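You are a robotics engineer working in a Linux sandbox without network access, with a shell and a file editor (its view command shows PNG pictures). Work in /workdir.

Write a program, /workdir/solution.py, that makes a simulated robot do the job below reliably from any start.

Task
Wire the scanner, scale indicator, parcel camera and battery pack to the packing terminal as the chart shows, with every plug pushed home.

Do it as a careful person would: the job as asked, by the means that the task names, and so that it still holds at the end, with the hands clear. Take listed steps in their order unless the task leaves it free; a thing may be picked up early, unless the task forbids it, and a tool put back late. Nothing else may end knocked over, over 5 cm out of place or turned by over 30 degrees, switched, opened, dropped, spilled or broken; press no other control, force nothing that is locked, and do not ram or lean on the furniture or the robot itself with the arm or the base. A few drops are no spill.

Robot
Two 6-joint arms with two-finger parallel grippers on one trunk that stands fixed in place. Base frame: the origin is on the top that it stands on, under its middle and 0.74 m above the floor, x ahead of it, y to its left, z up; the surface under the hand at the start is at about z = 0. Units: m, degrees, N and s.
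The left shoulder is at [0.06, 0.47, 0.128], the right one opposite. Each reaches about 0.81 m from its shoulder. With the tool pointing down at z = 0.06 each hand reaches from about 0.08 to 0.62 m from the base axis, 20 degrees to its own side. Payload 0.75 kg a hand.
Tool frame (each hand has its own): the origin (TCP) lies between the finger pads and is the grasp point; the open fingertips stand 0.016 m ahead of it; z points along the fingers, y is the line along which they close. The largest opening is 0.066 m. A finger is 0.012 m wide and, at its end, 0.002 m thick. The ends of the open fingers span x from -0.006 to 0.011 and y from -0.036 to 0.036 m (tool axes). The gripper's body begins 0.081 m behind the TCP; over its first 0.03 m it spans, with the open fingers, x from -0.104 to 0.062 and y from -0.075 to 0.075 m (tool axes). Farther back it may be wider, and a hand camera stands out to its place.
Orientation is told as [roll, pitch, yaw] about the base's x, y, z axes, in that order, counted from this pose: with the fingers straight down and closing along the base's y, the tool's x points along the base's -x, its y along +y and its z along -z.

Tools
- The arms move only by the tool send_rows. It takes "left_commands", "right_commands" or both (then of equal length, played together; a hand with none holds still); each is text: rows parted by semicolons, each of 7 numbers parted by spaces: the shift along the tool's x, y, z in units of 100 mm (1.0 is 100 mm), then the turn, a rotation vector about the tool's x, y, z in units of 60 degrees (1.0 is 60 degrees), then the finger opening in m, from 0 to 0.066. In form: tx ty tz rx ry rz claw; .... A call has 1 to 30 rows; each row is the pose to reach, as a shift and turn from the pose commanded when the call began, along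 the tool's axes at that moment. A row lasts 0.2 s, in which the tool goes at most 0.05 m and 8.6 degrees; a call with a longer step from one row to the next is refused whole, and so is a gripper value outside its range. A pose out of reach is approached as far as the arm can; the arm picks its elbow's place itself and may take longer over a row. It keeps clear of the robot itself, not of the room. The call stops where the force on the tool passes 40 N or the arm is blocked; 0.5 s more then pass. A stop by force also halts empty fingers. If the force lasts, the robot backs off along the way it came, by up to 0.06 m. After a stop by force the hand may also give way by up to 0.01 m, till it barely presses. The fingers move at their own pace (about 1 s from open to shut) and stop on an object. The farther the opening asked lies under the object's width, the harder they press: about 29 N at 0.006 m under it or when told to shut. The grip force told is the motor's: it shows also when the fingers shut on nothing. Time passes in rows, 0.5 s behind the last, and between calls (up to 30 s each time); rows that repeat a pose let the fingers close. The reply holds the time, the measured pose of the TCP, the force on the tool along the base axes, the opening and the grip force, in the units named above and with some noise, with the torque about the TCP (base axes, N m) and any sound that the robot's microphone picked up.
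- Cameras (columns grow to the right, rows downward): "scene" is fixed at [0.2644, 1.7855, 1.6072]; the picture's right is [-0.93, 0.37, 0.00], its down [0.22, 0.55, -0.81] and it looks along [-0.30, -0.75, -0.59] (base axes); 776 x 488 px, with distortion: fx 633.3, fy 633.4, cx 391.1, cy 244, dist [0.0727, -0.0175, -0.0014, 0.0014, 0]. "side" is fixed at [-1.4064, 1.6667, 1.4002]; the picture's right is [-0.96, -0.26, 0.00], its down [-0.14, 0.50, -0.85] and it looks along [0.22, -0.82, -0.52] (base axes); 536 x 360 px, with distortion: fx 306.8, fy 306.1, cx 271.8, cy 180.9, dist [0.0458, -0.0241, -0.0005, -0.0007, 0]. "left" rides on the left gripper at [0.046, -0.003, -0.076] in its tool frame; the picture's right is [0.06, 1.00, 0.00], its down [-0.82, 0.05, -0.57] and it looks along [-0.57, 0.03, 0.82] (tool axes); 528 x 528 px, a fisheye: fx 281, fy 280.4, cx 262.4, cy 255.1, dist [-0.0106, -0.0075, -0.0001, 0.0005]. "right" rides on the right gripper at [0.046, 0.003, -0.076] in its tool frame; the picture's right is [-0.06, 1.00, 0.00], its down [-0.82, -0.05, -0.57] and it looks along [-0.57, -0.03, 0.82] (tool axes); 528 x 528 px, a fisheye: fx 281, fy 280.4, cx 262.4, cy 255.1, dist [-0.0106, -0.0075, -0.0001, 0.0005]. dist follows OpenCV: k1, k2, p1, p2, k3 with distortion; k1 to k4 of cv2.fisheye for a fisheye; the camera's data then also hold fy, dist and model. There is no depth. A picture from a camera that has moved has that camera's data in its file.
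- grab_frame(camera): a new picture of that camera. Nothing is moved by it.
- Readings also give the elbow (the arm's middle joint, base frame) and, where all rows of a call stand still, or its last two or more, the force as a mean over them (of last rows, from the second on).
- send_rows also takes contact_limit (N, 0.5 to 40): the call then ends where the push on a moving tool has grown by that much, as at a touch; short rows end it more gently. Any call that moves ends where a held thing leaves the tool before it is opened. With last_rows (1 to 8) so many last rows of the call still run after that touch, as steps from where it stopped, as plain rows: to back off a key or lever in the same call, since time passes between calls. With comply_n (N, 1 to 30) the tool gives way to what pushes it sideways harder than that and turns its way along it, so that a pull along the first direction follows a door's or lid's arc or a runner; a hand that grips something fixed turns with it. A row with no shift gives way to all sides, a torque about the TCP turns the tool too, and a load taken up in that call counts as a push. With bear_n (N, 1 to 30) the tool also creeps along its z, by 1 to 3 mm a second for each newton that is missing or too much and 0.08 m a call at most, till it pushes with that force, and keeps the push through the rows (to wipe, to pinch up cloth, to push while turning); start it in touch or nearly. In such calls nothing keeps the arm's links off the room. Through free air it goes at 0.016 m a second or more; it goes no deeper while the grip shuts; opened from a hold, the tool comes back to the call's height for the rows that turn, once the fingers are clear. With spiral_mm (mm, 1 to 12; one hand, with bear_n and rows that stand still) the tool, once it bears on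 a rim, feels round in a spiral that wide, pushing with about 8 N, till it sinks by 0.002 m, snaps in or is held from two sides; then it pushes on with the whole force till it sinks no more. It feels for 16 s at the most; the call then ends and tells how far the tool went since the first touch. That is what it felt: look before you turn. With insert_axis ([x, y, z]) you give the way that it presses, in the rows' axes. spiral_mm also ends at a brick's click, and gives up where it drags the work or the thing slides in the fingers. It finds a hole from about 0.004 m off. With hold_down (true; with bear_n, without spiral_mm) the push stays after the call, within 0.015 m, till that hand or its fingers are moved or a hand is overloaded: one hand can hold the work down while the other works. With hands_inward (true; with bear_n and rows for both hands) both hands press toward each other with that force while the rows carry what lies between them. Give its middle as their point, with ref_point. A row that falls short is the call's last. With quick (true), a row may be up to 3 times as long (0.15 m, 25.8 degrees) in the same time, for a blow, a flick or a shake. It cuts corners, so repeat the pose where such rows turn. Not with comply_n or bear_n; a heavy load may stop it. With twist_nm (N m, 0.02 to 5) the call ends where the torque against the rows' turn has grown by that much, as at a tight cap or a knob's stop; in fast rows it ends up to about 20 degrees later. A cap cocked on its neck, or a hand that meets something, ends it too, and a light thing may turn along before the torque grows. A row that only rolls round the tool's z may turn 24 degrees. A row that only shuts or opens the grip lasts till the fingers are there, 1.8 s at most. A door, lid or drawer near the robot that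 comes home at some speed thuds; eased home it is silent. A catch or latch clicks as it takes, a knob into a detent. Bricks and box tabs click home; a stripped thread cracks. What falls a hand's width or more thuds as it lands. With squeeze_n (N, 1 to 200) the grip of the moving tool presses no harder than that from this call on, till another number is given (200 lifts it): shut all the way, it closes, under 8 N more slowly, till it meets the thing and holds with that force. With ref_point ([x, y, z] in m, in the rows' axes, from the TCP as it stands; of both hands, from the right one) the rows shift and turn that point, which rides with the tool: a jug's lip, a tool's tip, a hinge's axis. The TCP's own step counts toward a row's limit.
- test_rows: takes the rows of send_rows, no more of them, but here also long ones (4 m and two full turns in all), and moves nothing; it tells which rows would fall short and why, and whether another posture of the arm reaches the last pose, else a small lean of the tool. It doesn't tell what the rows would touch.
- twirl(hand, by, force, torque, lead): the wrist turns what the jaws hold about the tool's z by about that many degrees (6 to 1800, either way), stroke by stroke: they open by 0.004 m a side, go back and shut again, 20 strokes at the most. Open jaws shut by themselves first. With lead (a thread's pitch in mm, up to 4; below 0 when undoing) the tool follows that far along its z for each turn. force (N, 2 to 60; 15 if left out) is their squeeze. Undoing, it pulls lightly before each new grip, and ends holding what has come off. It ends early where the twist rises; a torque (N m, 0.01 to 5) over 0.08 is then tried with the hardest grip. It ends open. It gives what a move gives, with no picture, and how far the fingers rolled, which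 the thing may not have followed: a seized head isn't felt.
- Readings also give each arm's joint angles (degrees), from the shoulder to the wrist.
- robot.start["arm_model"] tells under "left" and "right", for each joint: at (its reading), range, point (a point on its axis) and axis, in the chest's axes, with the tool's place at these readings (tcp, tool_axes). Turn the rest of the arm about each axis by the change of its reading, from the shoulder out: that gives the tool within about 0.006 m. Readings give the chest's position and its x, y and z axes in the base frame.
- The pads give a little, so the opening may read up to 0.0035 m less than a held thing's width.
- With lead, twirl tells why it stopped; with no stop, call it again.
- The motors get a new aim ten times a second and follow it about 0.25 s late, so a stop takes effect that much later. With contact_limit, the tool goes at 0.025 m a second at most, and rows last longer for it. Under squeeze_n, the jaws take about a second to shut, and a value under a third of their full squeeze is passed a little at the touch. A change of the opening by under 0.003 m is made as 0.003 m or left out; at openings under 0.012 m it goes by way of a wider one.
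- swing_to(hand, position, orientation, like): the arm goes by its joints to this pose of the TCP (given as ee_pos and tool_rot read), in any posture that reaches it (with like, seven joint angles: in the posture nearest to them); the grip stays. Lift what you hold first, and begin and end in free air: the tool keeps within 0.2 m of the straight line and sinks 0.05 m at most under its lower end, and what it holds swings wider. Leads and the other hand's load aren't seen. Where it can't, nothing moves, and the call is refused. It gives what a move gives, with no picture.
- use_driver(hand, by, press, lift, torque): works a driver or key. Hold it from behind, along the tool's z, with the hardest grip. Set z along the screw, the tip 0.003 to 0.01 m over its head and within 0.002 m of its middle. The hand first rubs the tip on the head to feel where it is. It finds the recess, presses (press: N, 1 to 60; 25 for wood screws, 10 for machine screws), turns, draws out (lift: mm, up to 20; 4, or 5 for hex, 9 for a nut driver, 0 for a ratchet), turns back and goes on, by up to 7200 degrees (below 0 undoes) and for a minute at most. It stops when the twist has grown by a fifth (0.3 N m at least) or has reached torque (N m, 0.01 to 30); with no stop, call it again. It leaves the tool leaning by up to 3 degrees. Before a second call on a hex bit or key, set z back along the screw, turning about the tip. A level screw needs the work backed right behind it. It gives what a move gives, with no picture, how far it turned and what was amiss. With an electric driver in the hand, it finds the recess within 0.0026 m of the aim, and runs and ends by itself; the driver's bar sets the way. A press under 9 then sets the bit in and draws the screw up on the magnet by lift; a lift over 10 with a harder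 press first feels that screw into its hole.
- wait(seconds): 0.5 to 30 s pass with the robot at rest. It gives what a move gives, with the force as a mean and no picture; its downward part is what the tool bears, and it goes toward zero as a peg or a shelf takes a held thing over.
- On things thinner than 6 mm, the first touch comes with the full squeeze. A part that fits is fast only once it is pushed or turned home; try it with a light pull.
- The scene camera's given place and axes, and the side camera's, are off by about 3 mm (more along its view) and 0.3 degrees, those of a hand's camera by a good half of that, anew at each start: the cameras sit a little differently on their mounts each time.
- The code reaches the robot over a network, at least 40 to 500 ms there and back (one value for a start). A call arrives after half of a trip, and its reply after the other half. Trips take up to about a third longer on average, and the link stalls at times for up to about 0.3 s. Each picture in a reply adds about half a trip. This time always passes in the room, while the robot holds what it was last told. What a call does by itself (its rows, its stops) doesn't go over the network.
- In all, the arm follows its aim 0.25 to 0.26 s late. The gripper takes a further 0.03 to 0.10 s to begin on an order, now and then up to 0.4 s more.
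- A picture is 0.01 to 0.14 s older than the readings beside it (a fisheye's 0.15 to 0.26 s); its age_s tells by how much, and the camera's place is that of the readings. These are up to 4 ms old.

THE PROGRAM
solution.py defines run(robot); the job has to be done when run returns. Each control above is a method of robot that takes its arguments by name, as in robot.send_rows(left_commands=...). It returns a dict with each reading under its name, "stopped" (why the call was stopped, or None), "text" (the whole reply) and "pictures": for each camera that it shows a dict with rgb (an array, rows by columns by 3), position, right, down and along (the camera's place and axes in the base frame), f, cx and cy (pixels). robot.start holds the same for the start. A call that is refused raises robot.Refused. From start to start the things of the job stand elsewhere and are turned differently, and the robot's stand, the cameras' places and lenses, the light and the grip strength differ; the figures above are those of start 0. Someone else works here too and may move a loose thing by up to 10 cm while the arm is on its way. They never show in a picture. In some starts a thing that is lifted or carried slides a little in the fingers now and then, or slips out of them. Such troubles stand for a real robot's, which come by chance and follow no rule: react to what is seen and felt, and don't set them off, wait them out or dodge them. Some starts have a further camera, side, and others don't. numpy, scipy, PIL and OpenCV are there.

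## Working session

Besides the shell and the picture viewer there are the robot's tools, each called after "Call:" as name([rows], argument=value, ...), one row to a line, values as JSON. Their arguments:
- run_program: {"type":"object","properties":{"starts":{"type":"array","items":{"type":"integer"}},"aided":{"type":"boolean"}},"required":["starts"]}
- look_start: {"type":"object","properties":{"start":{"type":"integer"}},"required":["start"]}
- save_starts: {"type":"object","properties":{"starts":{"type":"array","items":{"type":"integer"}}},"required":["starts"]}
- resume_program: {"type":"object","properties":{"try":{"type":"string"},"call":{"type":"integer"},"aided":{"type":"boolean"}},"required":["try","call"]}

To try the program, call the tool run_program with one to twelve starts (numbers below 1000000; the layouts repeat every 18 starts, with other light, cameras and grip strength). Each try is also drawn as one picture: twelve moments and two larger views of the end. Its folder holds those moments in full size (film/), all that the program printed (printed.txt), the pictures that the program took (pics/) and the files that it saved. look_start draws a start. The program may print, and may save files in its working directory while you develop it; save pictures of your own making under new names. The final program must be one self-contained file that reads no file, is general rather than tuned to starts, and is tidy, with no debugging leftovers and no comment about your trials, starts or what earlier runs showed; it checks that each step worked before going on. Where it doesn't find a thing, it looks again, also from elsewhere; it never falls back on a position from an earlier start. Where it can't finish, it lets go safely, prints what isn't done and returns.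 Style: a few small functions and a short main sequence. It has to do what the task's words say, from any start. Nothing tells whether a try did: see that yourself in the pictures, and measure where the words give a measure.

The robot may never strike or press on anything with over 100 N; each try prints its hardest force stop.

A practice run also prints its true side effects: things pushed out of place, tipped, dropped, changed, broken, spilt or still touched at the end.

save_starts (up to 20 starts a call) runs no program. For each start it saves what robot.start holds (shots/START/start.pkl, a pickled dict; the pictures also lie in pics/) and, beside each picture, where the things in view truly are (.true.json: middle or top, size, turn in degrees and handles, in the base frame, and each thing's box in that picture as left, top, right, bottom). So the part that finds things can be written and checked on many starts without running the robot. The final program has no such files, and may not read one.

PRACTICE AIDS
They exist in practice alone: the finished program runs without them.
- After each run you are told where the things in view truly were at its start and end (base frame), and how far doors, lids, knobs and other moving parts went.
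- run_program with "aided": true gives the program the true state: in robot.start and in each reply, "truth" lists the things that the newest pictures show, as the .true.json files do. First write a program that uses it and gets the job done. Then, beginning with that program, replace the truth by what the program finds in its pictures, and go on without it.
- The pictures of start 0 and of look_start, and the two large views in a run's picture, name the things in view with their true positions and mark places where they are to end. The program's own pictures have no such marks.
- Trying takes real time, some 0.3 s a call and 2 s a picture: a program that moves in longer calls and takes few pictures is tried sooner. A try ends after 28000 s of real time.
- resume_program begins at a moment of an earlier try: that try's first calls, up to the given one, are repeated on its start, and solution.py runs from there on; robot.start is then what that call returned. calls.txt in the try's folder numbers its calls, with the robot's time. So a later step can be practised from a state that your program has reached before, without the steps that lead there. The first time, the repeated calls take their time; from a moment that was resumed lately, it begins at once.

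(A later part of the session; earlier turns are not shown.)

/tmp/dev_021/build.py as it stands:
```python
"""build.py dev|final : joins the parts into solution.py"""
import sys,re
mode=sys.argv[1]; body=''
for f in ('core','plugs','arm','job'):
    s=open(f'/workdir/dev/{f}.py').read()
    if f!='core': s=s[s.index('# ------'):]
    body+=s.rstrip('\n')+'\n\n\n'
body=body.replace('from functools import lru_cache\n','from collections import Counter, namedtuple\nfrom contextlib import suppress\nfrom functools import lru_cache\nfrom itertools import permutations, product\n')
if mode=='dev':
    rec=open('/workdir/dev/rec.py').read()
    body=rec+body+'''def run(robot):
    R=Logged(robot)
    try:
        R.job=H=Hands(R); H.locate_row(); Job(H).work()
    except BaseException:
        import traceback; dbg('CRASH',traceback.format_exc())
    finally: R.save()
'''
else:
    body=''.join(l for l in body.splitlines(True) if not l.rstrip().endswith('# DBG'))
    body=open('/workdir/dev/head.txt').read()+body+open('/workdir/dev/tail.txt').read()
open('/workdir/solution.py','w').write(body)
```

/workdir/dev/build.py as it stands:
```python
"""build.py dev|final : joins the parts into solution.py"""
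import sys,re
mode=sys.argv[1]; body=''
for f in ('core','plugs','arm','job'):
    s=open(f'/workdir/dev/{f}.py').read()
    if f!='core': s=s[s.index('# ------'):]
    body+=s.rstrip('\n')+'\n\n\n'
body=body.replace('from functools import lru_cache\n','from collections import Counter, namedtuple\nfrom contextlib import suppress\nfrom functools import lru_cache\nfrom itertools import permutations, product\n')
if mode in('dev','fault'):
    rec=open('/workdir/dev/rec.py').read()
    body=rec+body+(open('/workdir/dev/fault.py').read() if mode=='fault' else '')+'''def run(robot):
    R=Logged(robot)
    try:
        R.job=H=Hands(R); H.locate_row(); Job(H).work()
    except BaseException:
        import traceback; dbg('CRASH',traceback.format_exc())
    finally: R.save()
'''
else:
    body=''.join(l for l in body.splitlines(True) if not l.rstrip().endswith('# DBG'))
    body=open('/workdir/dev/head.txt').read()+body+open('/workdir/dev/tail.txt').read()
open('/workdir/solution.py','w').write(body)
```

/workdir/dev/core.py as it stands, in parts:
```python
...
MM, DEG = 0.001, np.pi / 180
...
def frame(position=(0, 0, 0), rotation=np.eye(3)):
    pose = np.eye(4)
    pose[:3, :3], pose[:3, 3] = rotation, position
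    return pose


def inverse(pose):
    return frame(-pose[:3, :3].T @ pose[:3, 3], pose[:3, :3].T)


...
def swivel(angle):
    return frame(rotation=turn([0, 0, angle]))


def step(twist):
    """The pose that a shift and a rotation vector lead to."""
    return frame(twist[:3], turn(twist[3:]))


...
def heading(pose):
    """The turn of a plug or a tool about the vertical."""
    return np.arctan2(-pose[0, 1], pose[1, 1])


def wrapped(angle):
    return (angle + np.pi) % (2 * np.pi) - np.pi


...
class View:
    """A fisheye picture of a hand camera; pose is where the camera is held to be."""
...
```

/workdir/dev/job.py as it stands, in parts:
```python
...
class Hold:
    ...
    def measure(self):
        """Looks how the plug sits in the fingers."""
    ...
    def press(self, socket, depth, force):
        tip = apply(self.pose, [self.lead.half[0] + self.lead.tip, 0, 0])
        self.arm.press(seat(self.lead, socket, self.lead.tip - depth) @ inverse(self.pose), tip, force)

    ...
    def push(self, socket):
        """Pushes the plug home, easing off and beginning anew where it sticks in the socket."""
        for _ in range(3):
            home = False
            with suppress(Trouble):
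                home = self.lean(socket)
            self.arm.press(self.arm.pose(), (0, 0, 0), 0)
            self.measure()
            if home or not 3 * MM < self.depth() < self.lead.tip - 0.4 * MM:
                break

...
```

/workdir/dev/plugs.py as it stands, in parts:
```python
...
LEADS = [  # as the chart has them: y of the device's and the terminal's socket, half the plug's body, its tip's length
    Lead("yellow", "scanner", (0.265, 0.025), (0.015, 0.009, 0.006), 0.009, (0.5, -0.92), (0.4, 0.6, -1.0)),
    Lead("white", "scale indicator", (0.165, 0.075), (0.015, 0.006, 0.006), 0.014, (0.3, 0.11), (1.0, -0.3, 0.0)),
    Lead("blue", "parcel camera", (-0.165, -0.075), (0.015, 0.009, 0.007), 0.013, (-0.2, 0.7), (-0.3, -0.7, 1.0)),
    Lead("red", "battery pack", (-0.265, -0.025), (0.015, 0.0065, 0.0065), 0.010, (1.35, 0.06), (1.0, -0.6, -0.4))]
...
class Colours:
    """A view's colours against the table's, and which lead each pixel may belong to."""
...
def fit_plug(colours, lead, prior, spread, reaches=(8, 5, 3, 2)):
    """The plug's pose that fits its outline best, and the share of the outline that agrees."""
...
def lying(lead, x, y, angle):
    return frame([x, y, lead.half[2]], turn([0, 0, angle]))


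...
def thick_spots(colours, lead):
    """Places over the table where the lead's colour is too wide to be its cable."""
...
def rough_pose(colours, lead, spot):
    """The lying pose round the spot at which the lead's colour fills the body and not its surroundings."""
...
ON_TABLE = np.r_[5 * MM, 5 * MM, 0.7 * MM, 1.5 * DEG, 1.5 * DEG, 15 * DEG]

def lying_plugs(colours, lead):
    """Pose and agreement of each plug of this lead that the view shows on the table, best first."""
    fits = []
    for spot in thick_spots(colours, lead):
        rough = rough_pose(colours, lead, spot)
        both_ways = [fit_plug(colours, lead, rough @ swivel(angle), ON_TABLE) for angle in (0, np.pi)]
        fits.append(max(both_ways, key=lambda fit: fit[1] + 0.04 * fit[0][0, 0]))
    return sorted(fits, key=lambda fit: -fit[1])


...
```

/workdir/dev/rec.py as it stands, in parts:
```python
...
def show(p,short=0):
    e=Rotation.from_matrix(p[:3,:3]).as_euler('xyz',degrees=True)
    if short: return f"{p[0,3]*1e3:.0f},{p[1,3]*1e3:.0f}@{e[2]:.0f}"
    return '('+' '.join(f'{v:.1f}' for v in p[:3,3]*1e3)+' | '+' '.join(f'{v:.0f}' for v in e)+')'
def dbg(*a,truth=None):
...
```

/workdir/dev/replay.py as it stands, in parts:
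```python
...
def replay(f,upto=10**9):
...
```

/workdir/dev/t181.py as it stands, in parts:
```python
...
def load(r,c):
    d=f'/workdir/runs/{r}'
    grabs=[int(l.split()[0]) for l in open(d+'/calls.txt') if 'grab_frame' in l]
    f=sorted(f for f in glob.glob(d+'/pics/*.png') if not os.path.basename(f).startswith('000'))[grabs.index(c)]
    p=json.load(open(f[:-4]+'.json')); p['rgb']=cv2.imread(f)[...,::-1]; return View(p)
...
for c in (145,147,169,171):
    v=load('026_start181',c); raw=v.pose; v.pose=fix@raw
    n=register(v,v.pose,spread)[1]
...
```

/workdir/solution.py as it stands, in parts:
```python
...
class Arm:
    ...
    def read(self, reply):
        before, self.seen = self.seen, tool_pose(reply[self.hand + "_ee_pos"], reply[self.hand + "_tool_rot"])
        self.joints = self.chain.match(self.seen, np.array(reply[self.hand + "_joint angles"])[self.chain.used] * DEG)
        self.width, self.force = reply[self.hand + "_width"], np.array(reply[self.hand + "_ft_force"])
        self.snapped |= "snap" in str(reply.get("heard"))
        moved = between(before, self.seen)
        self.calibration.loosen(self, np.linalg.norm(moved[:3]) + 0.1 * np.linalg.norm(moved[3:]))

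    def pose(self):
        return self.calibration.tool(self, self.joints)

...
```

View /workdir/view/a.png

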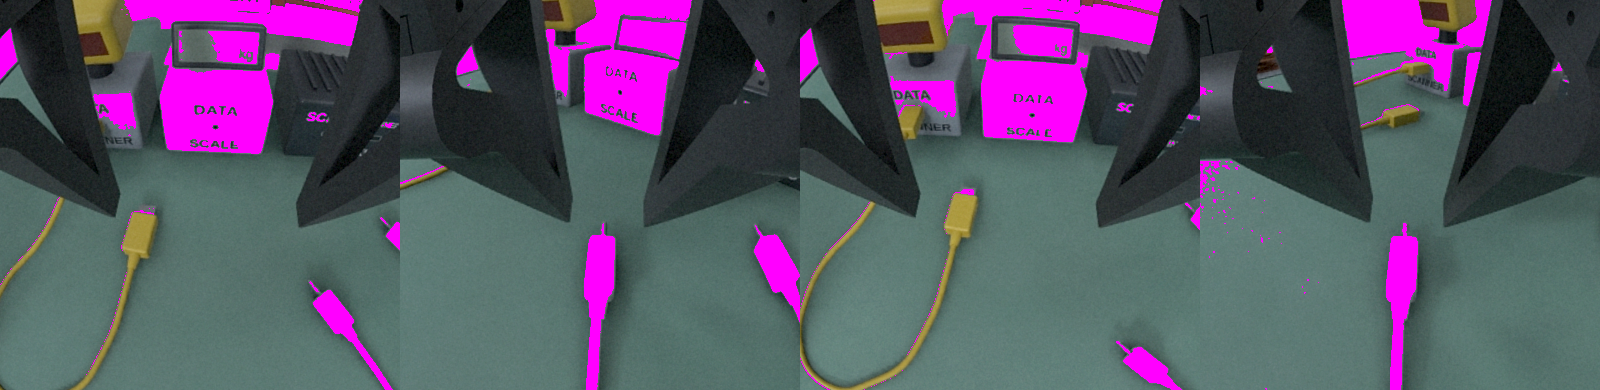

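```bash
cd /workdir && cp solution.py dev/final_v1.txt && python - <<'E'
s=open('dev/job.py').read()
a='''            self.arm.press(self.arm.pose(), (0, 0, 0), 0)
            self.measure()
            if home or'''
b='''            with suppress(Trouble):
                self.arm.press(self.arm.pose(), (0, 0, 0), 0)
            self.measure()
            if home or'''
assert s.count(a)==1
open('dev/job.py','w').write(s.replace(a,b))
E
python dev/build.py dev && python -c "import solution"
```

```text
(no output)
```

Call:
run_program(starts=[181])

```text
start 181: the program ran to its end; ended at 456 s after 304 calls; force stops 0; side effects: none; picture: runs/028_start181/film.png
truly, at the start (base frame, m): yellow lead middle [0.246, 0.325, 0.003]; yellow plug middle [0.365, 0.313, 0.006], turned -117.0 degrees; yellow plug middle [0.326, 0.237, 0.006], turned -117.0 degrees; white lead middle [0.272, 0.052, 0.004]; white plug middle [0.34, 0.154, 0.006], turned -56.0 degrees; white plug middle [0.388, 0.082, 0.006], turned -53.0 degrees; blue lead middle [0.32, -0.004, 0.003]; blue plug middle [0.439, 0.021, 0.007], turned -99.0 degrees; blue plug middle [0.425, -0.064, 0.007], turned -99.0 degrees; red lead middle [0.24, -0.189, 0.003]; red plug middle [0.346, -0.133, 0.007], turned -84.0 degrees; red plug middle [0.356, -0.218, 0.007], turned -84.0 degrees; long divider strip middle [0.336, -0.35, 0.033], turned -90.0 degrees; short divider strip middle [0.38, -0.35, 0.033], turned -90.0 degrees; long divider strip middle [0.292, -0.35, 0.033], turned -90.0 degrees; short divider strip middle [0.424, -0.35, 0.033], turned -90.0 degrees
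truly, at the end (base frame, m): yellow lead middle [0.362, 0.215, 0.021]; yellow plug middle [0.457, 0.335, 0.032], turned -89.0 degrees; yellow plug middle [0.457, 0.095, 0.032], turned -90.0 degrees; white lead middle [0.348, 0.191, 0.015]; white plug middle [0.46, 0.235, 0.032], turned -90.0 degrees; white plug middle [0.46, 0.145, 0.032], turned -90.0 degrees; blue lead middle [0.348, -0.051, 0.015]; blue plug middle [0.459, -0.005, 0.032], turned -90.0 degrees; blue plug middle [0.459, -0.095, 0.032], turned -90.0 degrees; red lead middle [0.362, -0.074, 0.021]; red plug middle [0.458, 0.045, 0.032], turned -90.0 degrees; red plug middle [0.458, -0.195, 0.032], turned -90.0 degrees; long divider strip middle [0.292, -0.35, 0.033], turned -90.0 degrees; long divider strip middle [0.336, -0.35, 0.033], turned -90.0 degrees; short divider strip middle [0.38, -0.35, 0.033], turned -90.0 degrees; strip stand middle [0.358, -0.35, 0.011], turned -90.0 degrees
```

```bash
cd /workdir && awk '$1>=10 && $1<=215' runs/028_start181/dbg.txt | grep -v "press\|before\|held\|down\|crowd" | cut -c1-170; cat dev/logs.py; sed -n 1,40p dev/replay.py
```

```text
13   note {r: [-116,-288@7, -126,-203@7]} 
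15   note {w: [-87,11@36], b: [-49,-134@-9], r: [-126,-203@6, -116,-289@6]} 
17   note {w: [-86,11@37, -135,82@33], b: [-35,-49@-8, -49,-134@-9], r: [-126,-203@6, -116,-289@6]} 
22   note {y: [-108,245@-28, -147,167@-28], w: [-86,11@37, -135,83@34], b: [-35,-49@-8, -49,-134@-9], r: [-126,-203@6, -116,-289@6]} 
24   note {y: [-146,166@-27, -107,242@-27], w: [-86,11@37, -135,83@34], b: [-35,-49@-8, -49,-134@-9], r: [-126,-203@6, -116,-289@6]} 
24 yellow (-107.0 242.5 6.0 | 0 0 -27) 0.265 False (left, 22) 
26   note {y: [-146,166@-27, -108,243@-27], w: [-135,83@34, -86,11@37], b: [-35,-49@-8, -49,-134@-9], r: [-126,-203@6, -116,-289@6]} 
28   lying (-107.4 242.5 6.3 | -0 0 -27) 1.0 
53   note {y: [-146,166@-27], w: [-135,83@34, -86,11@37], b: [-35,-49@-8, -49,-134@-9], r: [-116,-288@6, -126,-203@6]} 
53 red (-116.2 -288.5 6.5 | 0 0 6) -0.265 False (right, 22) 
55   note {y: [-146,166@-27], w: [-135,83@34, -86,11@37], b: [-35,-49@-8, -49,-134@-9], r: [-116,-288@7, -126,-203@6]} 
57   lying (-115.5 -288.0 6.6 | 0 0 6) 0.98 
79   note {y: [-146,166@-27], w: [-87,11@37, -135,83@34], b: [-49,-134@-9, -35,-49@-8], r: [-124,-200@14]} 
79 red (-123.6 -200.0 6.5 | 0 0 14) -0.025 True (right, 38) 
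81   note {y: [-146,166@-27], w: [-87,11@38, -135,83@34], b: [-49,-134@-9, -35,-49@-8], r: [-123,-200@14]} 
81  aside -85,-217@0 0.01 
83   note {y: [-146,166@-27], w: [-87,11@38, -135,83@34], b: [-49,-134@-9, -35,-49@-8], r: [-123,-200@14]} 
85   lying (-123.3 -199.6 6.9 | -1 -0 14) 0.97 
95   note {y: [-146,166@-27], w: [-86,11@37, -135,83@34], b: [-49,-134@-9, -35,-49@-8], r: [-80,-213@4]} 
97   note {y: [-146,166@-27], w: [-86,11@37, -135,83@34], b: [-49,-134@-9, -35,-49@-8], r: [-80,-213@4]} 
97 blue (-48.8 -133.9 7.0 | 0 0 -9) -0.165 False (right, 22) 
99   note {y: [-146,166@-27], w: [-86,11@37, -135,83@34], b: [-36,-49@-9, -49,-134@-9], r: [-80,-213@5]} 
101   lying (-48.7 -134.0 7.0 | -0 -1 -9) 1.0 
125   note {y: [-144,164@-38], w: [-135,83@34, -87,10@40], b: [-36,-49@-9], r: [-80,-213@5]} 
127   note {y: [-144,164@-39], w: [-135,83@33, -87,10@40], b: [-36,-49@-9], r: [-80,-213@5]} 
127 yellow (-144.5 164.0 6.0 | 0 0 -38) 0.025 True (left, 22) 
129   note {y: [-144,164@-39], w: [-135,83@34, -86,10@40], b: [-36,-49@-9], r: [-80,-213@5]} 
129  aside -85,217@0 0.0 
131   note {y: [-145,164@-38], w: [-135,83@34, -86,10@40], b: [-36,-49@-9], r: [-80,-213@5]} 
133   lying (-144.9 164.1 6.5 | -0 0 -38) 1.0 
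143   note {y: [-81,213@-5], w: [-135,83@34, -87,10@40], b: [-36,-49@-9], r: [-80,-213@5]} 
145   note {y: [-80,213@-5], w: [-135,83@33, -86,10@40], b: [-36,-49@-9], r: [-80,-213@5]} 
145 white (-134.7 83.1 6.0 | 0 0 33) 0.165 False (left, 22) 
147   note {y: [-80,213@-5], w: [-87,11@39, -135,83@33], b: [-36,-49@-9], r: [-80,-213@5]} 
149   lying (-135.6 82.8 7.4 | 0 1 34) 0.98 
172   note {y: [-81,213@-5], w: [-80,15@-27], b: [-36,-49@-9], r: [-80,-213@5]} 
174   note {y: [-81,213@-6], w: [-80,15@-27], b: [-36,-49@-9], r: [-80,-213@5]} 
174 white (-79.6 15.1 6.0 | 0 0 -27) 0.075 False (left, 22) 
176   note {y: [-81,213@-6], w: [-80,15@-28], b: [-36,-49@-9], r: [-80,-213@5]} 
178   lying (-80.2 15.2 6.9 | -0 1 -27) 1.0 
201   note {y: [-81,213@-6], b: [-33,-49@4], r: [-80,-213@4]} 
201 blue (-33.5 -49.2 7.0 | 0 0 4) -0.075 False (left, 22) 
203   note {y: [-81,213@-6], b: [-34,-49@3], r: [-80,-213@4]} 
205   lying (-33.5 -49.4 6.9 | -0 -0 4) 1.0 
import pickle,os
def load(d):
    d=d[:-8] if d.endswith('/log.pkl') else d
    if os.path.exists(d+'/log.pkl'): return pickle.load(open(d+'/log.pkl','rb'))
    L=[]; f=open(d+'/log.stream','rb')
    while True:
        try: L.append(pickle.load(f))
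        except Exception: return L
import sys; sys.path.insert(0,'/workdir/dev')
from core import *
import pickle,time
from logs import load
np.set_printoptions(precision=1,suppress=True,linewidth=220,sign=' ')
class A:
    def __init__(s,st,h):
        s.hand=h; s.chain=Chain(st['arm_model'][h],st['chest position'])
        s.mount=inverse(tool_pose(st[h+'_ee_pos'],st[h+'_tool_rot']))@View(st['pictures'][h]).pose
        s.read(st)
    def read(s,r):
        s.seen=tool_pose(r[s.hand+'_ee_pos'],r[s.hand+'_tool_rot'])
        s.joints=s.chain.match(s.seen,np.array(r[s.hand+'_joint angles'])[s.chain.used]*DEG)
def replay(f,upto=10**9):
    L=load(f)[:upto+1]; st=L[0][2]; arms={h:A(st,h) for h in('left','right')}; cal=Calibration(); out=[]; known=set()
    for i,(n,k,r) in enumerate(L):
        if 'clock' in r:
            for a in arms.values():
                old=a.seen; a.read(r); d=between(old,a.seen); cal.loosen(a,np.linalg.norm(d[:3])+.1*np.linalg.norm(d[3:]))
        if n=='grab_frame':
            a=arms[k['camera']]; v=View(r['pictures'][a.hand]); pr=cal.expect(a)[0]
            if a.hand not in known:
                m=-1
                if find_row(cal,a,v): known.add(a.hand); m=99
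            else: m=cal.update(a,v)
            out.append((i,a.hand,v,m,between(pr,v.pose)))
    return out,cal,arms
if __name__=='__main__':
    for f in sys.argv[1:]:
        out,cal,arms=replay(f+'/log.pkl'); print(f,cal.state[:3]/[MM,MM,DEG],'marks',' '.join(str(o[3]) for o in out))
        for h in cal.slots:
            v=cal.state[cal.slots[h]]; print('   ',v[3:11]/DEG,v[11:14]/MM,v[14:17]/DEG,v[17:20]/MM)
```

```bash
cd /workdir && cat > dev/t181b.py <<'E'
import sys,glob,os,json; sys.path.insert(0,'/workdir/dev')
from plugs import *
from rec import show
from replay import replay
import logs
def load(r,c):
    d=f'/workdir/runs/{r}'
    grabs=[int(l.split()[0]) for l in open(d+'/calls.txt') if 'grab_frame' in l]
    f=sorted(f for f in glob.glob(d+'/pics/*.png') if not os.path.basename(f).startswith('000'))[grabs.index(c)]
    p=json.load(open(f[:-4]+'.json')); p['rgb']=cv2.imread(f)[...,::-1]; return View(p)
out,cal,arms=replay('/workdir/runs/028_start181',147)
i,h,v0,m,_=out[-1]; print(i,h,m,show(v0.pose))
fix=v0.pose@inverse(load('028_start181',147).pose); w=LEADS[1]
rng=np.random.default_rng(0)
for r,c in (('028_start181',147),('026_start181',147),('026_start181',171)):
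    v=load(r,c); base=fix@v.pose
    for k in range(7):
        v.pose=base@step(np.r_[rng.normal(0,0.7*MM,3),rng.normal(0,.25*DEG,3)]*(k>0)); col=Colours(v)
        print(r,c,k,[(show(p,1),round(s,2)) for p,s in lying_plugs(col,w)])
E
python dev/t181b.py
```

```text
147 left 7 (-194.5 41.6 109.1 | 123 1 127)
028_start181 147 0 [('-87,10@39', 1.0), ('-135,83@33', 0.9), ('83,319@77', 0.32)]
028_start181 147 1 [('-87,11@39', 1.0), ('-135,84@33', 0.88), ('77,320@49', 0.38)]
028_start181 147 2 [('-86,9@39', 1.0), ('-134,81@33', 0.88), ('82,315@77', 0.32)]
028_start181 147 3 [('-87,10@38', 1.0), ('-135,83@33', 0.9), ('85,319@9', 0.32)]
028_start181 147 4 [('-87,11@39', 1.0), ('-135,83@33', 0.88), ('78,321@49', 0.38)]
028_start181 147 5 [('-87,10@38', 1.0), ('-135,82@33', 0.9), ('85,319@11', 0.29)]
028_start181 147 6 [('-87,9@38', 1.0), ('-136,82@33', 0.94), ('86,317@9', 0.31)]
026_start181 147 0 [('-86,11@38', 1.0), ('-135,83@33', 1.0), ('78,313@13', 0.32)]
026_start181 147 1 [('-86,12@39', 1.0), ('-135,85@33', 1.0), ('76,321@49', 0.38)]
026_start181 147 2 [('-85,9@39', 1.0), ('-134,82@33', 1.0), ('86,318@7', 0.32)]
026_start181 147 3 [('-86,11@38', 1.0), ('-133,84@33', 0.58), ('84,320@9', 0.32)]
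026_start181 147 4 [('-85,13@39', 1.0), ('-131,87@32', 0.52), ('78,315@-103', 0.34)]
026_start181 147 5 [('-86,12@38', 1.0), ('-132,86@32', 0.56), ('81,315@78', 0.34)]
026_start181 147 6 [('-84,11@39', 1.0), ('-133,84@-147', 0.81), ('82,318@79', 0.34)]
026_start181 171 0 [('-87,11@39', 1.0), ('-191,88@46', 0.99)]
026_start181 171 1 [('-86,12@39', 1.0), ('-190,89@46', 0.96)]
026_start181 171 2 [('-88,11@39', 1.0), ('-192,88@46', 0.99)]
026_start181 171 3 [('-87,11@38', 1.0), ('-188,90@45', 0.64)]
026_start181 171 4 [('-86,10@39', 1.0), ('-190,87@46', 0.99)]
026_start181 171 5 [('-89,12@38', 1.0), ('-192,89@46', 1.0)]
026_start181 171 6 [('-85,12@39', 1.0), ('-190,89@46', 0.96)]
```

```bash
cd /workdir && cat >> dev/t181b.py <<'E'
print()
rng=np.random.default_rng(1); v=load('026_start181',147); base=fix@v.pose
for k in range(14):
    v.pose=base@step(np.r_[rng.normal(0,0.7*MM,3),rng.normal(0,.25*DEG,3)]); col=Colours(v)
    for spot in thick_spots(col,w):
        if abs(spot[0]+.138)<.02:
            r=rough_pose(col,w,spot); f=[fit_plug(col,w,r@swivel(a),ON_TABLE) for a in (0,np.pi)]
            print(np.round(spot*1e3),'rough',show(r,1),[(show(p),round(s,2)) for p,s in f])
E
python dev/t181b.py | tail -15; cat dev/cacheviews.py dev/tplugs.py | head -70
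```

```text
[-128.   90.    6.] rough -132,85@30 [('(-134.6 84.4 7.5 | -2 -0 33)', 1.0), ('(-134.4 84.6 7.2 | 2 1 -147)', 0.83)]
[-128.   88.    6.] rough -133,85@30 [('(-134.7 83.0 7.1 | -2 0 33)', 1.0), ('(-134.6 83.2 6.8 | 2 0 -147)', 0.84)]
[-140.   80.    6.] rough -135,83@30 [('(-135.3 82.2 7.0 | -2 0 33)', 1.0), ('(-135.2 82.3 6.7 | 2 -0 -147)', 0.84)]
[-138.   82.    6.] rough -135,83@30 [('(-135.4 83.3 7.0 | -2 0 33)', 1.0), ('(-135.2 83.4 6.7 | 2 0 -147)', 0.84)]
[-128.   86.    6.] rough -131,84@30 [('(-134.4 81.3 6.6 | -2 1 33)', 0.7), ('(-134.0 81.6 6.4 | 2 -0 -147)', 0.59)]
[-132.   88.    6.] rough -132,88@30 [('(-133.3 86.4 6.5 | -2 0 34)', 0.42), ('(-135.3 85.1 6.5 | 1 -0 -147)', 0.5)]
[-130.   86.    6.] rough -130,86@30 [('(-130.8 84.5 6.9 | -1 1 34)', 0.48), ('(-133.1 83.2 7.2 | -1 -1 -146)', 0.58)]
[-140.   80.    6.] rough -135,83@30 [('(-135.6 82.5 6.8 | -2 1 33)', 1.0), ('(-135.4 82.7 6.5 | 2 -0 -147)', 0.84)]
[-130.   88.    6.] rough -130,88@30 [('(-134.7 84.2 7.4 | -2 -0 33)', 1.0), ('(-134.6 84.3 7.1 | 2 1 -147)', 0.83)]
[-140.   80.    6.] rough -135,83@30 [('(-135.2 82.8 6.5 | -2 1 33)', 1.0), ('(-135.1 83.0 6.3 | 2 -1 -147)', 0.84)]
[-138.   82.    6.] rough -133,85@30 [('(-135.0 83.2 7.6 | -2 -0 33)', 1.0), ('(-134.8 83.4 7.3 | 2 1 -147)', 0.83)]
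[-130.   88.    6.] rough -130,88@30 [('(-133.1 85.4 6.6 | -2 -0 33)', 0.53), ('(-133.2 85.3 6.5 | 2 0 -147)', 0.48)]
[-138.   80.    6.] rough -133,83@30 [('(-134.5 82.2 7.1 | -2 0 33)', 1.0), ('(-134.3 82.4 6.8 | 2 0 -147)', 0.83)]
[-130.   86.    6.] rough -130,86@30 [('(-133.8 82.7 7.1 | 0 1 33)', 0.64), ('(-132.2 83.6 6.6 | 2 -0 -148)', 0.54)]
import sys; sys.path.insert(0,'/workdir/dev')
from replay import *
import os
for d in sys.argv[1:]:
    if os.path.exists(d+'/poses.pkl'): continue
    out,cal,arms=replay(d+'/log.pkl')
    pickle.dump({i:(h,v.pose) for i,h,v,m,_ in out},open(d+'/poses.pkl','wb'))
import sys; sys.path.insert(0,'/workdir/dev')
from replay import *
from plugs import *
def draw(im,view,lead,pose,col,sc):
    p,_=outline(lead,apply(inverse(pose),view.pose[:3,3]))
    for u in view.project(apply(pose,np.vstack([p,[[lead.half[0]+lead.tip,0,0]]]))): cv2.circle(im,tuple(np.int32((u+.5)*sc*16-8)),16,col,-1,cv2.LINE_AA,4)
if __name__=='__main__':
    out,cal=replay(sys.argv[1],False,row=(.415,.07))
    ims=[]
    for i,tag,h,v,row,truth in out:
        if tag!='plug': continue
        t=time.time(); c=Colours(v); im=cv2.resize(np.uint8(v.rgb[...,::-1]),None,fx=2,fy=2,interpolation=cv2.INTER_CUBIC)
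        for lead in LEADS:
            for pose,q in lying_plugs(c,lead):
                tr=[th for th in truth if th['name']==lead.name+' plug']
                p=apply(pose,[(lead.tip-10*MM)/2*0+lead.tip/2,0,0])+[.423,.070,0]
                e=min([(np.linalg.norm(p-th['centre']),list((p-th['centre'])/MM),th['yaw']+90) for th in tr],default=(0,[0,0,0],0))
                ang=Rotation.from_matrix(pose[:3,:3]).as_euler('xyz',degrees=True)
                print(i,h[0],lead.name[0],round(q,2),pose[:3,3]/MM,ang,'err',np.array(e[1]),round(ang[2]-e[2],1),'d',round(np.linalg.norm(pose[:3,3]-v.pose[:3,3]),2))
                draw(im,v,lead,pose,(0,255,0) if q>.6 else (255,0,255),2)
        print(round(time.time()-t,2)); ims.append(im[::-1,::-1])
    pickle.dump(ims,open('/tmp/ims.pkl','wb'))
```

```bash
cd /workdir && cat > dev/trefit.py <<'E'
import sys,glob,os,json,pickle,collections,time; sys.path.insert(0,'/workdir/dev')
from plugs import *
from rec import show
from replay import replay
def refit(col,lead,start):
    pose,share=fit_plug(col,lead,start,ON_TABLE)
    if 0.35<share<0.85:
        again=fit_plug(col,lead,lying(lead,*pose[:2,3],heading(pose)),ON_TABLE,(12,8,5,3,2))
        if again[1]>share: return again
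    return pose,share
def shifted(col,lead,rough):
    f=lambda p:max([fit_plug(col,lead,p@swivel(a),ON_TABLE) for a in (0,np.pi)],key=lambda fit:fit[1]+.04*fit[0][0,0])
    best=f(rough)
    if 0.35<best[1]<0.85: best=max([best]+[f(rough@frame([x*MM,0,0])) for x in (-5,5)],key=lambda fit:fit[1]+.04*fit[0][0,0])
    return best
pick=lambda fs:max(fs,key=lambda fit:fit[1]+.04*fit[0][0,0])
V={'old':lambda c,l,r:pick([fit_plug(c,l,r@swivel(a),ON_TABLE) for a in (0,np.pi)]),
   'refit':lambda c,l,r:pick([refit(c,l,r@swivel(a)) for a in (0,np.pi)]),'shift':shifted}
res=[]; T=collections.Counter(); rng=np.random.default_rng(0)
for run in sys.argv[1:]:
    d='/workdir/runs/'+run; notes={int(l.split()[0]) for l in open(d+'/dbg.txt') if ' note ' in l}
    for i,h,v,m,_ in replay(d)[0]:
        if i not in notes: continue
        v.pose=v.pose@step(np.r_[rng.normal(0,0.5*MM,3),rng.normal(0,.2*DEG,3)]); col=Colours(v)
        for lead in LEADS:
            for spot in thick_spots(col,lead):
                if np.linalg.norm(spot-v.pose[:3,3])>0.3: continue
                r=rough_pose(col,lead,spot); o={}
                for k,f in V.items():
                    t=time.time(); o[k]=f(col,lead,r); T[k]+=time.time()-t
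                res.append((run,i,lead.name,o))
print(len(res),dict(T),{k:sum(o[k][1]>.68 for *_,o in res) for k in V})
for run,i,n,o in res:
    good=[k for k in V if o[k][1]>.68]
    if good and (len(good)<3 or max(abs(wrapped(heading(o[k][0])-heading(o['old'][0]))) for k in V)>.3):
        print(run[-3:],i,n,*[f'{k} {show(o[k][0],1)} {o[k][1]:.2f} |' for k in V])
E
(timeout 560 python dev/trefit.py 028_start181 025_start113 025_start115 025_start116 > /tmp/r1.txt 2>&1 &) ; timeout 560 python dev/trefit.py 025_start121 025_start123 025_start124 > /tmp/r2.txt 2>&1; sleep 45; cat /tmp/r1.txt /tmp/r2.txt
```

```text
450 {'old': 9.695529699325562, 'refit': 14.494470596313477, 'shift': 13.817935943603516} {'old': 318, 'refit': 322, 'shift': 321}
181 83 red old -123,-200@-166 0.69 | refit -123,-200@14 1.00 | shift -123,-200@14 1.00 |
181 147 white old -132,86@32 0.52 | refit -135,84@34 0.94 | shift -135,84@33 0.88 |
113 59 white old -113,-92@14 0.58 | refit -113,-93@11 1.00 | shift -113,-92@14 0.58 |
113 158 white old -116,-90@12 0.53 | refit -116,-90@12 0.55 | shift -109,-88@9 0.68 |
115 180 white old -112,41@-24 0.66 | refit -112,41@-24 0.69 | shift -112,41@-24 0.69 |
116 81 white old -120,2@2 0.67 | refit -120,1@-0 1.00 | shift -120,2@2 0.67 |
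442 {'old': 9.591693639755249, 'refit': 14.021190881729126, 'shift': 12.770564317703247} {'old': 294, 'refit': 299, 'shift': 301}
123 297 red old -69,-192@-4 0.58 | refit -69,-192@-4 0.74 | shift -69,-192@-4 0.58 |
124 13 red old -62,-138@20 0.65 | refit -62,-138@21 0.68 | shift -62,-138@20 0.65 |
124 24 blue old -61,-4@-6 0.67 | refit -61,-4@-7 0.68 | shift -61,-4@-6 0.68 |
124 84 white old -50,44@41 0.56 | refit -49,43@-146 0.72 | shift -50,44@41 0.56 |
124 84 blue old -67,-5@-12 0.54 | refit -67,-5@-12 0.54 | shift -62,-6@-10 0.69 |
124 104 blue old -76,-87@-10 0.55 | refit -76,-87@-10 0.55 | shift -72,-87@-7 0.70 |
124 106 blue old -65,-1@-13 0.57 | refit -65,-1@-13 0.57 | shift -60,-2@-10 0.69 |
124 156 blue old -62,-4@2 0.58 | refit -62,-4@2 0.59 | shift -58,-4@3 0.69 |
124 215 yellow old -82,214@-5 0.58 | refit -79,214@-5 0.70 | shift -79,214@-5 0.70 |
124 225 white old -24,-120@-26 0.68 | refit -24,-120@-26 0.68 | shift -24,-120@-25 0.69 |
```

```bash
cd /workdir && python - <<'E'
s=open('dev/plugs.py').read()
a='''def lying_plugs(colours, lead):'''
b='''def fit_lying(colours, lead, rough):
    """Fits a lying plug, and once more from there if only a part of its outline agrees."""
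    fits = [fit_plug(colours, lead, rough, ON_TABLE)]
    pose, share = fits[0]
    if 0.35 < share < 0.85:
        fits.append(fit_plug(colours, lead, lying(lead, *pose[:2, 3], heading(pose)), ON_TABLE, (12, 8, 5, 3, 2)))
    return max(fits, key=lambda fit: fit[1])


def lying_plugs(colours, lead):'''
assert s.count(a)==1; s=s.replace(a,b)
a='[fit_plug(colours, lead, rough @ swivel(angle), ON_TABLE) for angle in (0, np.pi)]'
assert s.count(a)==1; s=s.replace(a,'[fit_lying(colours, lead, rough @ swivel(angle)) for angle in (0, np.pi)]')
open('dev/plugs.py','w').write(s)
E
python dev/t181b.py | sed -n 9,22p; python dev/build.py final && python -c "import solution" && awk 'length>120' solution.py; grep -c "DBG\|dbg\|open(\|pickle\|truth" solution.py; md5sum solution.py
```

```text
026_start181 147 0 [('-86,11@38', 1.0), ('-135,83@33', 1.0), ('78,313@13', 0.32)]
026_start181 147 1 [('-86,12@39', 1.0), ('-135,85@33', 1.0), ('76,321@49', 0.38)]
026_start181 147 2 [('-85,9@39', 1.0), ('-134,82@33', 1.0), ('86,318@7', 0.32)]
026_start181 147 3 [('-86,11@38', 1.0), ('-135,83@34', 1.0), ('84,320@9', 0.32)]
026_start181 147 4 [('-85,13@39', 1.0), ('-134,85@33', 1.0), ('78,315@-103', 0.34)]
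026_start181 147 5 [('-86,12@38', 1.0), ('-135,84@33', 1.0), ('81,315@78', 0.34)]
026_start181 147 6 [('-84,11@39', 1.0), ('-134,84@34', 1.0), ('82,318@79', 0.34)]
026_start181 171 0 [('-87,11@39', 1.0), ('-191,88@46', 0.99)]
026_start181 171 1 [('-86,12@39', 1.0), ('-190,89@46', 0.96)]
026_start181 171 2 [('-88,11@39', 1.0), ('-192,88@46', 0.99)]
026_start181 171 3 [('-87,11@38', 1.0), ('-190,88@46', 0.99)]
026_start181 171 4 [('-86,10@39', 1.0), ('-190,87@46', 0.99)]
026_start181 171 5 [('-89,12@38', 1.0), ('-192,89@46', 1.0)]
026_start181 171 6 [('-85,12@39', 1.0), ('-190,89@46', 0.96)]
0
f7a51b217533cdb9eddf24c9b353c9f5  solution.py
```

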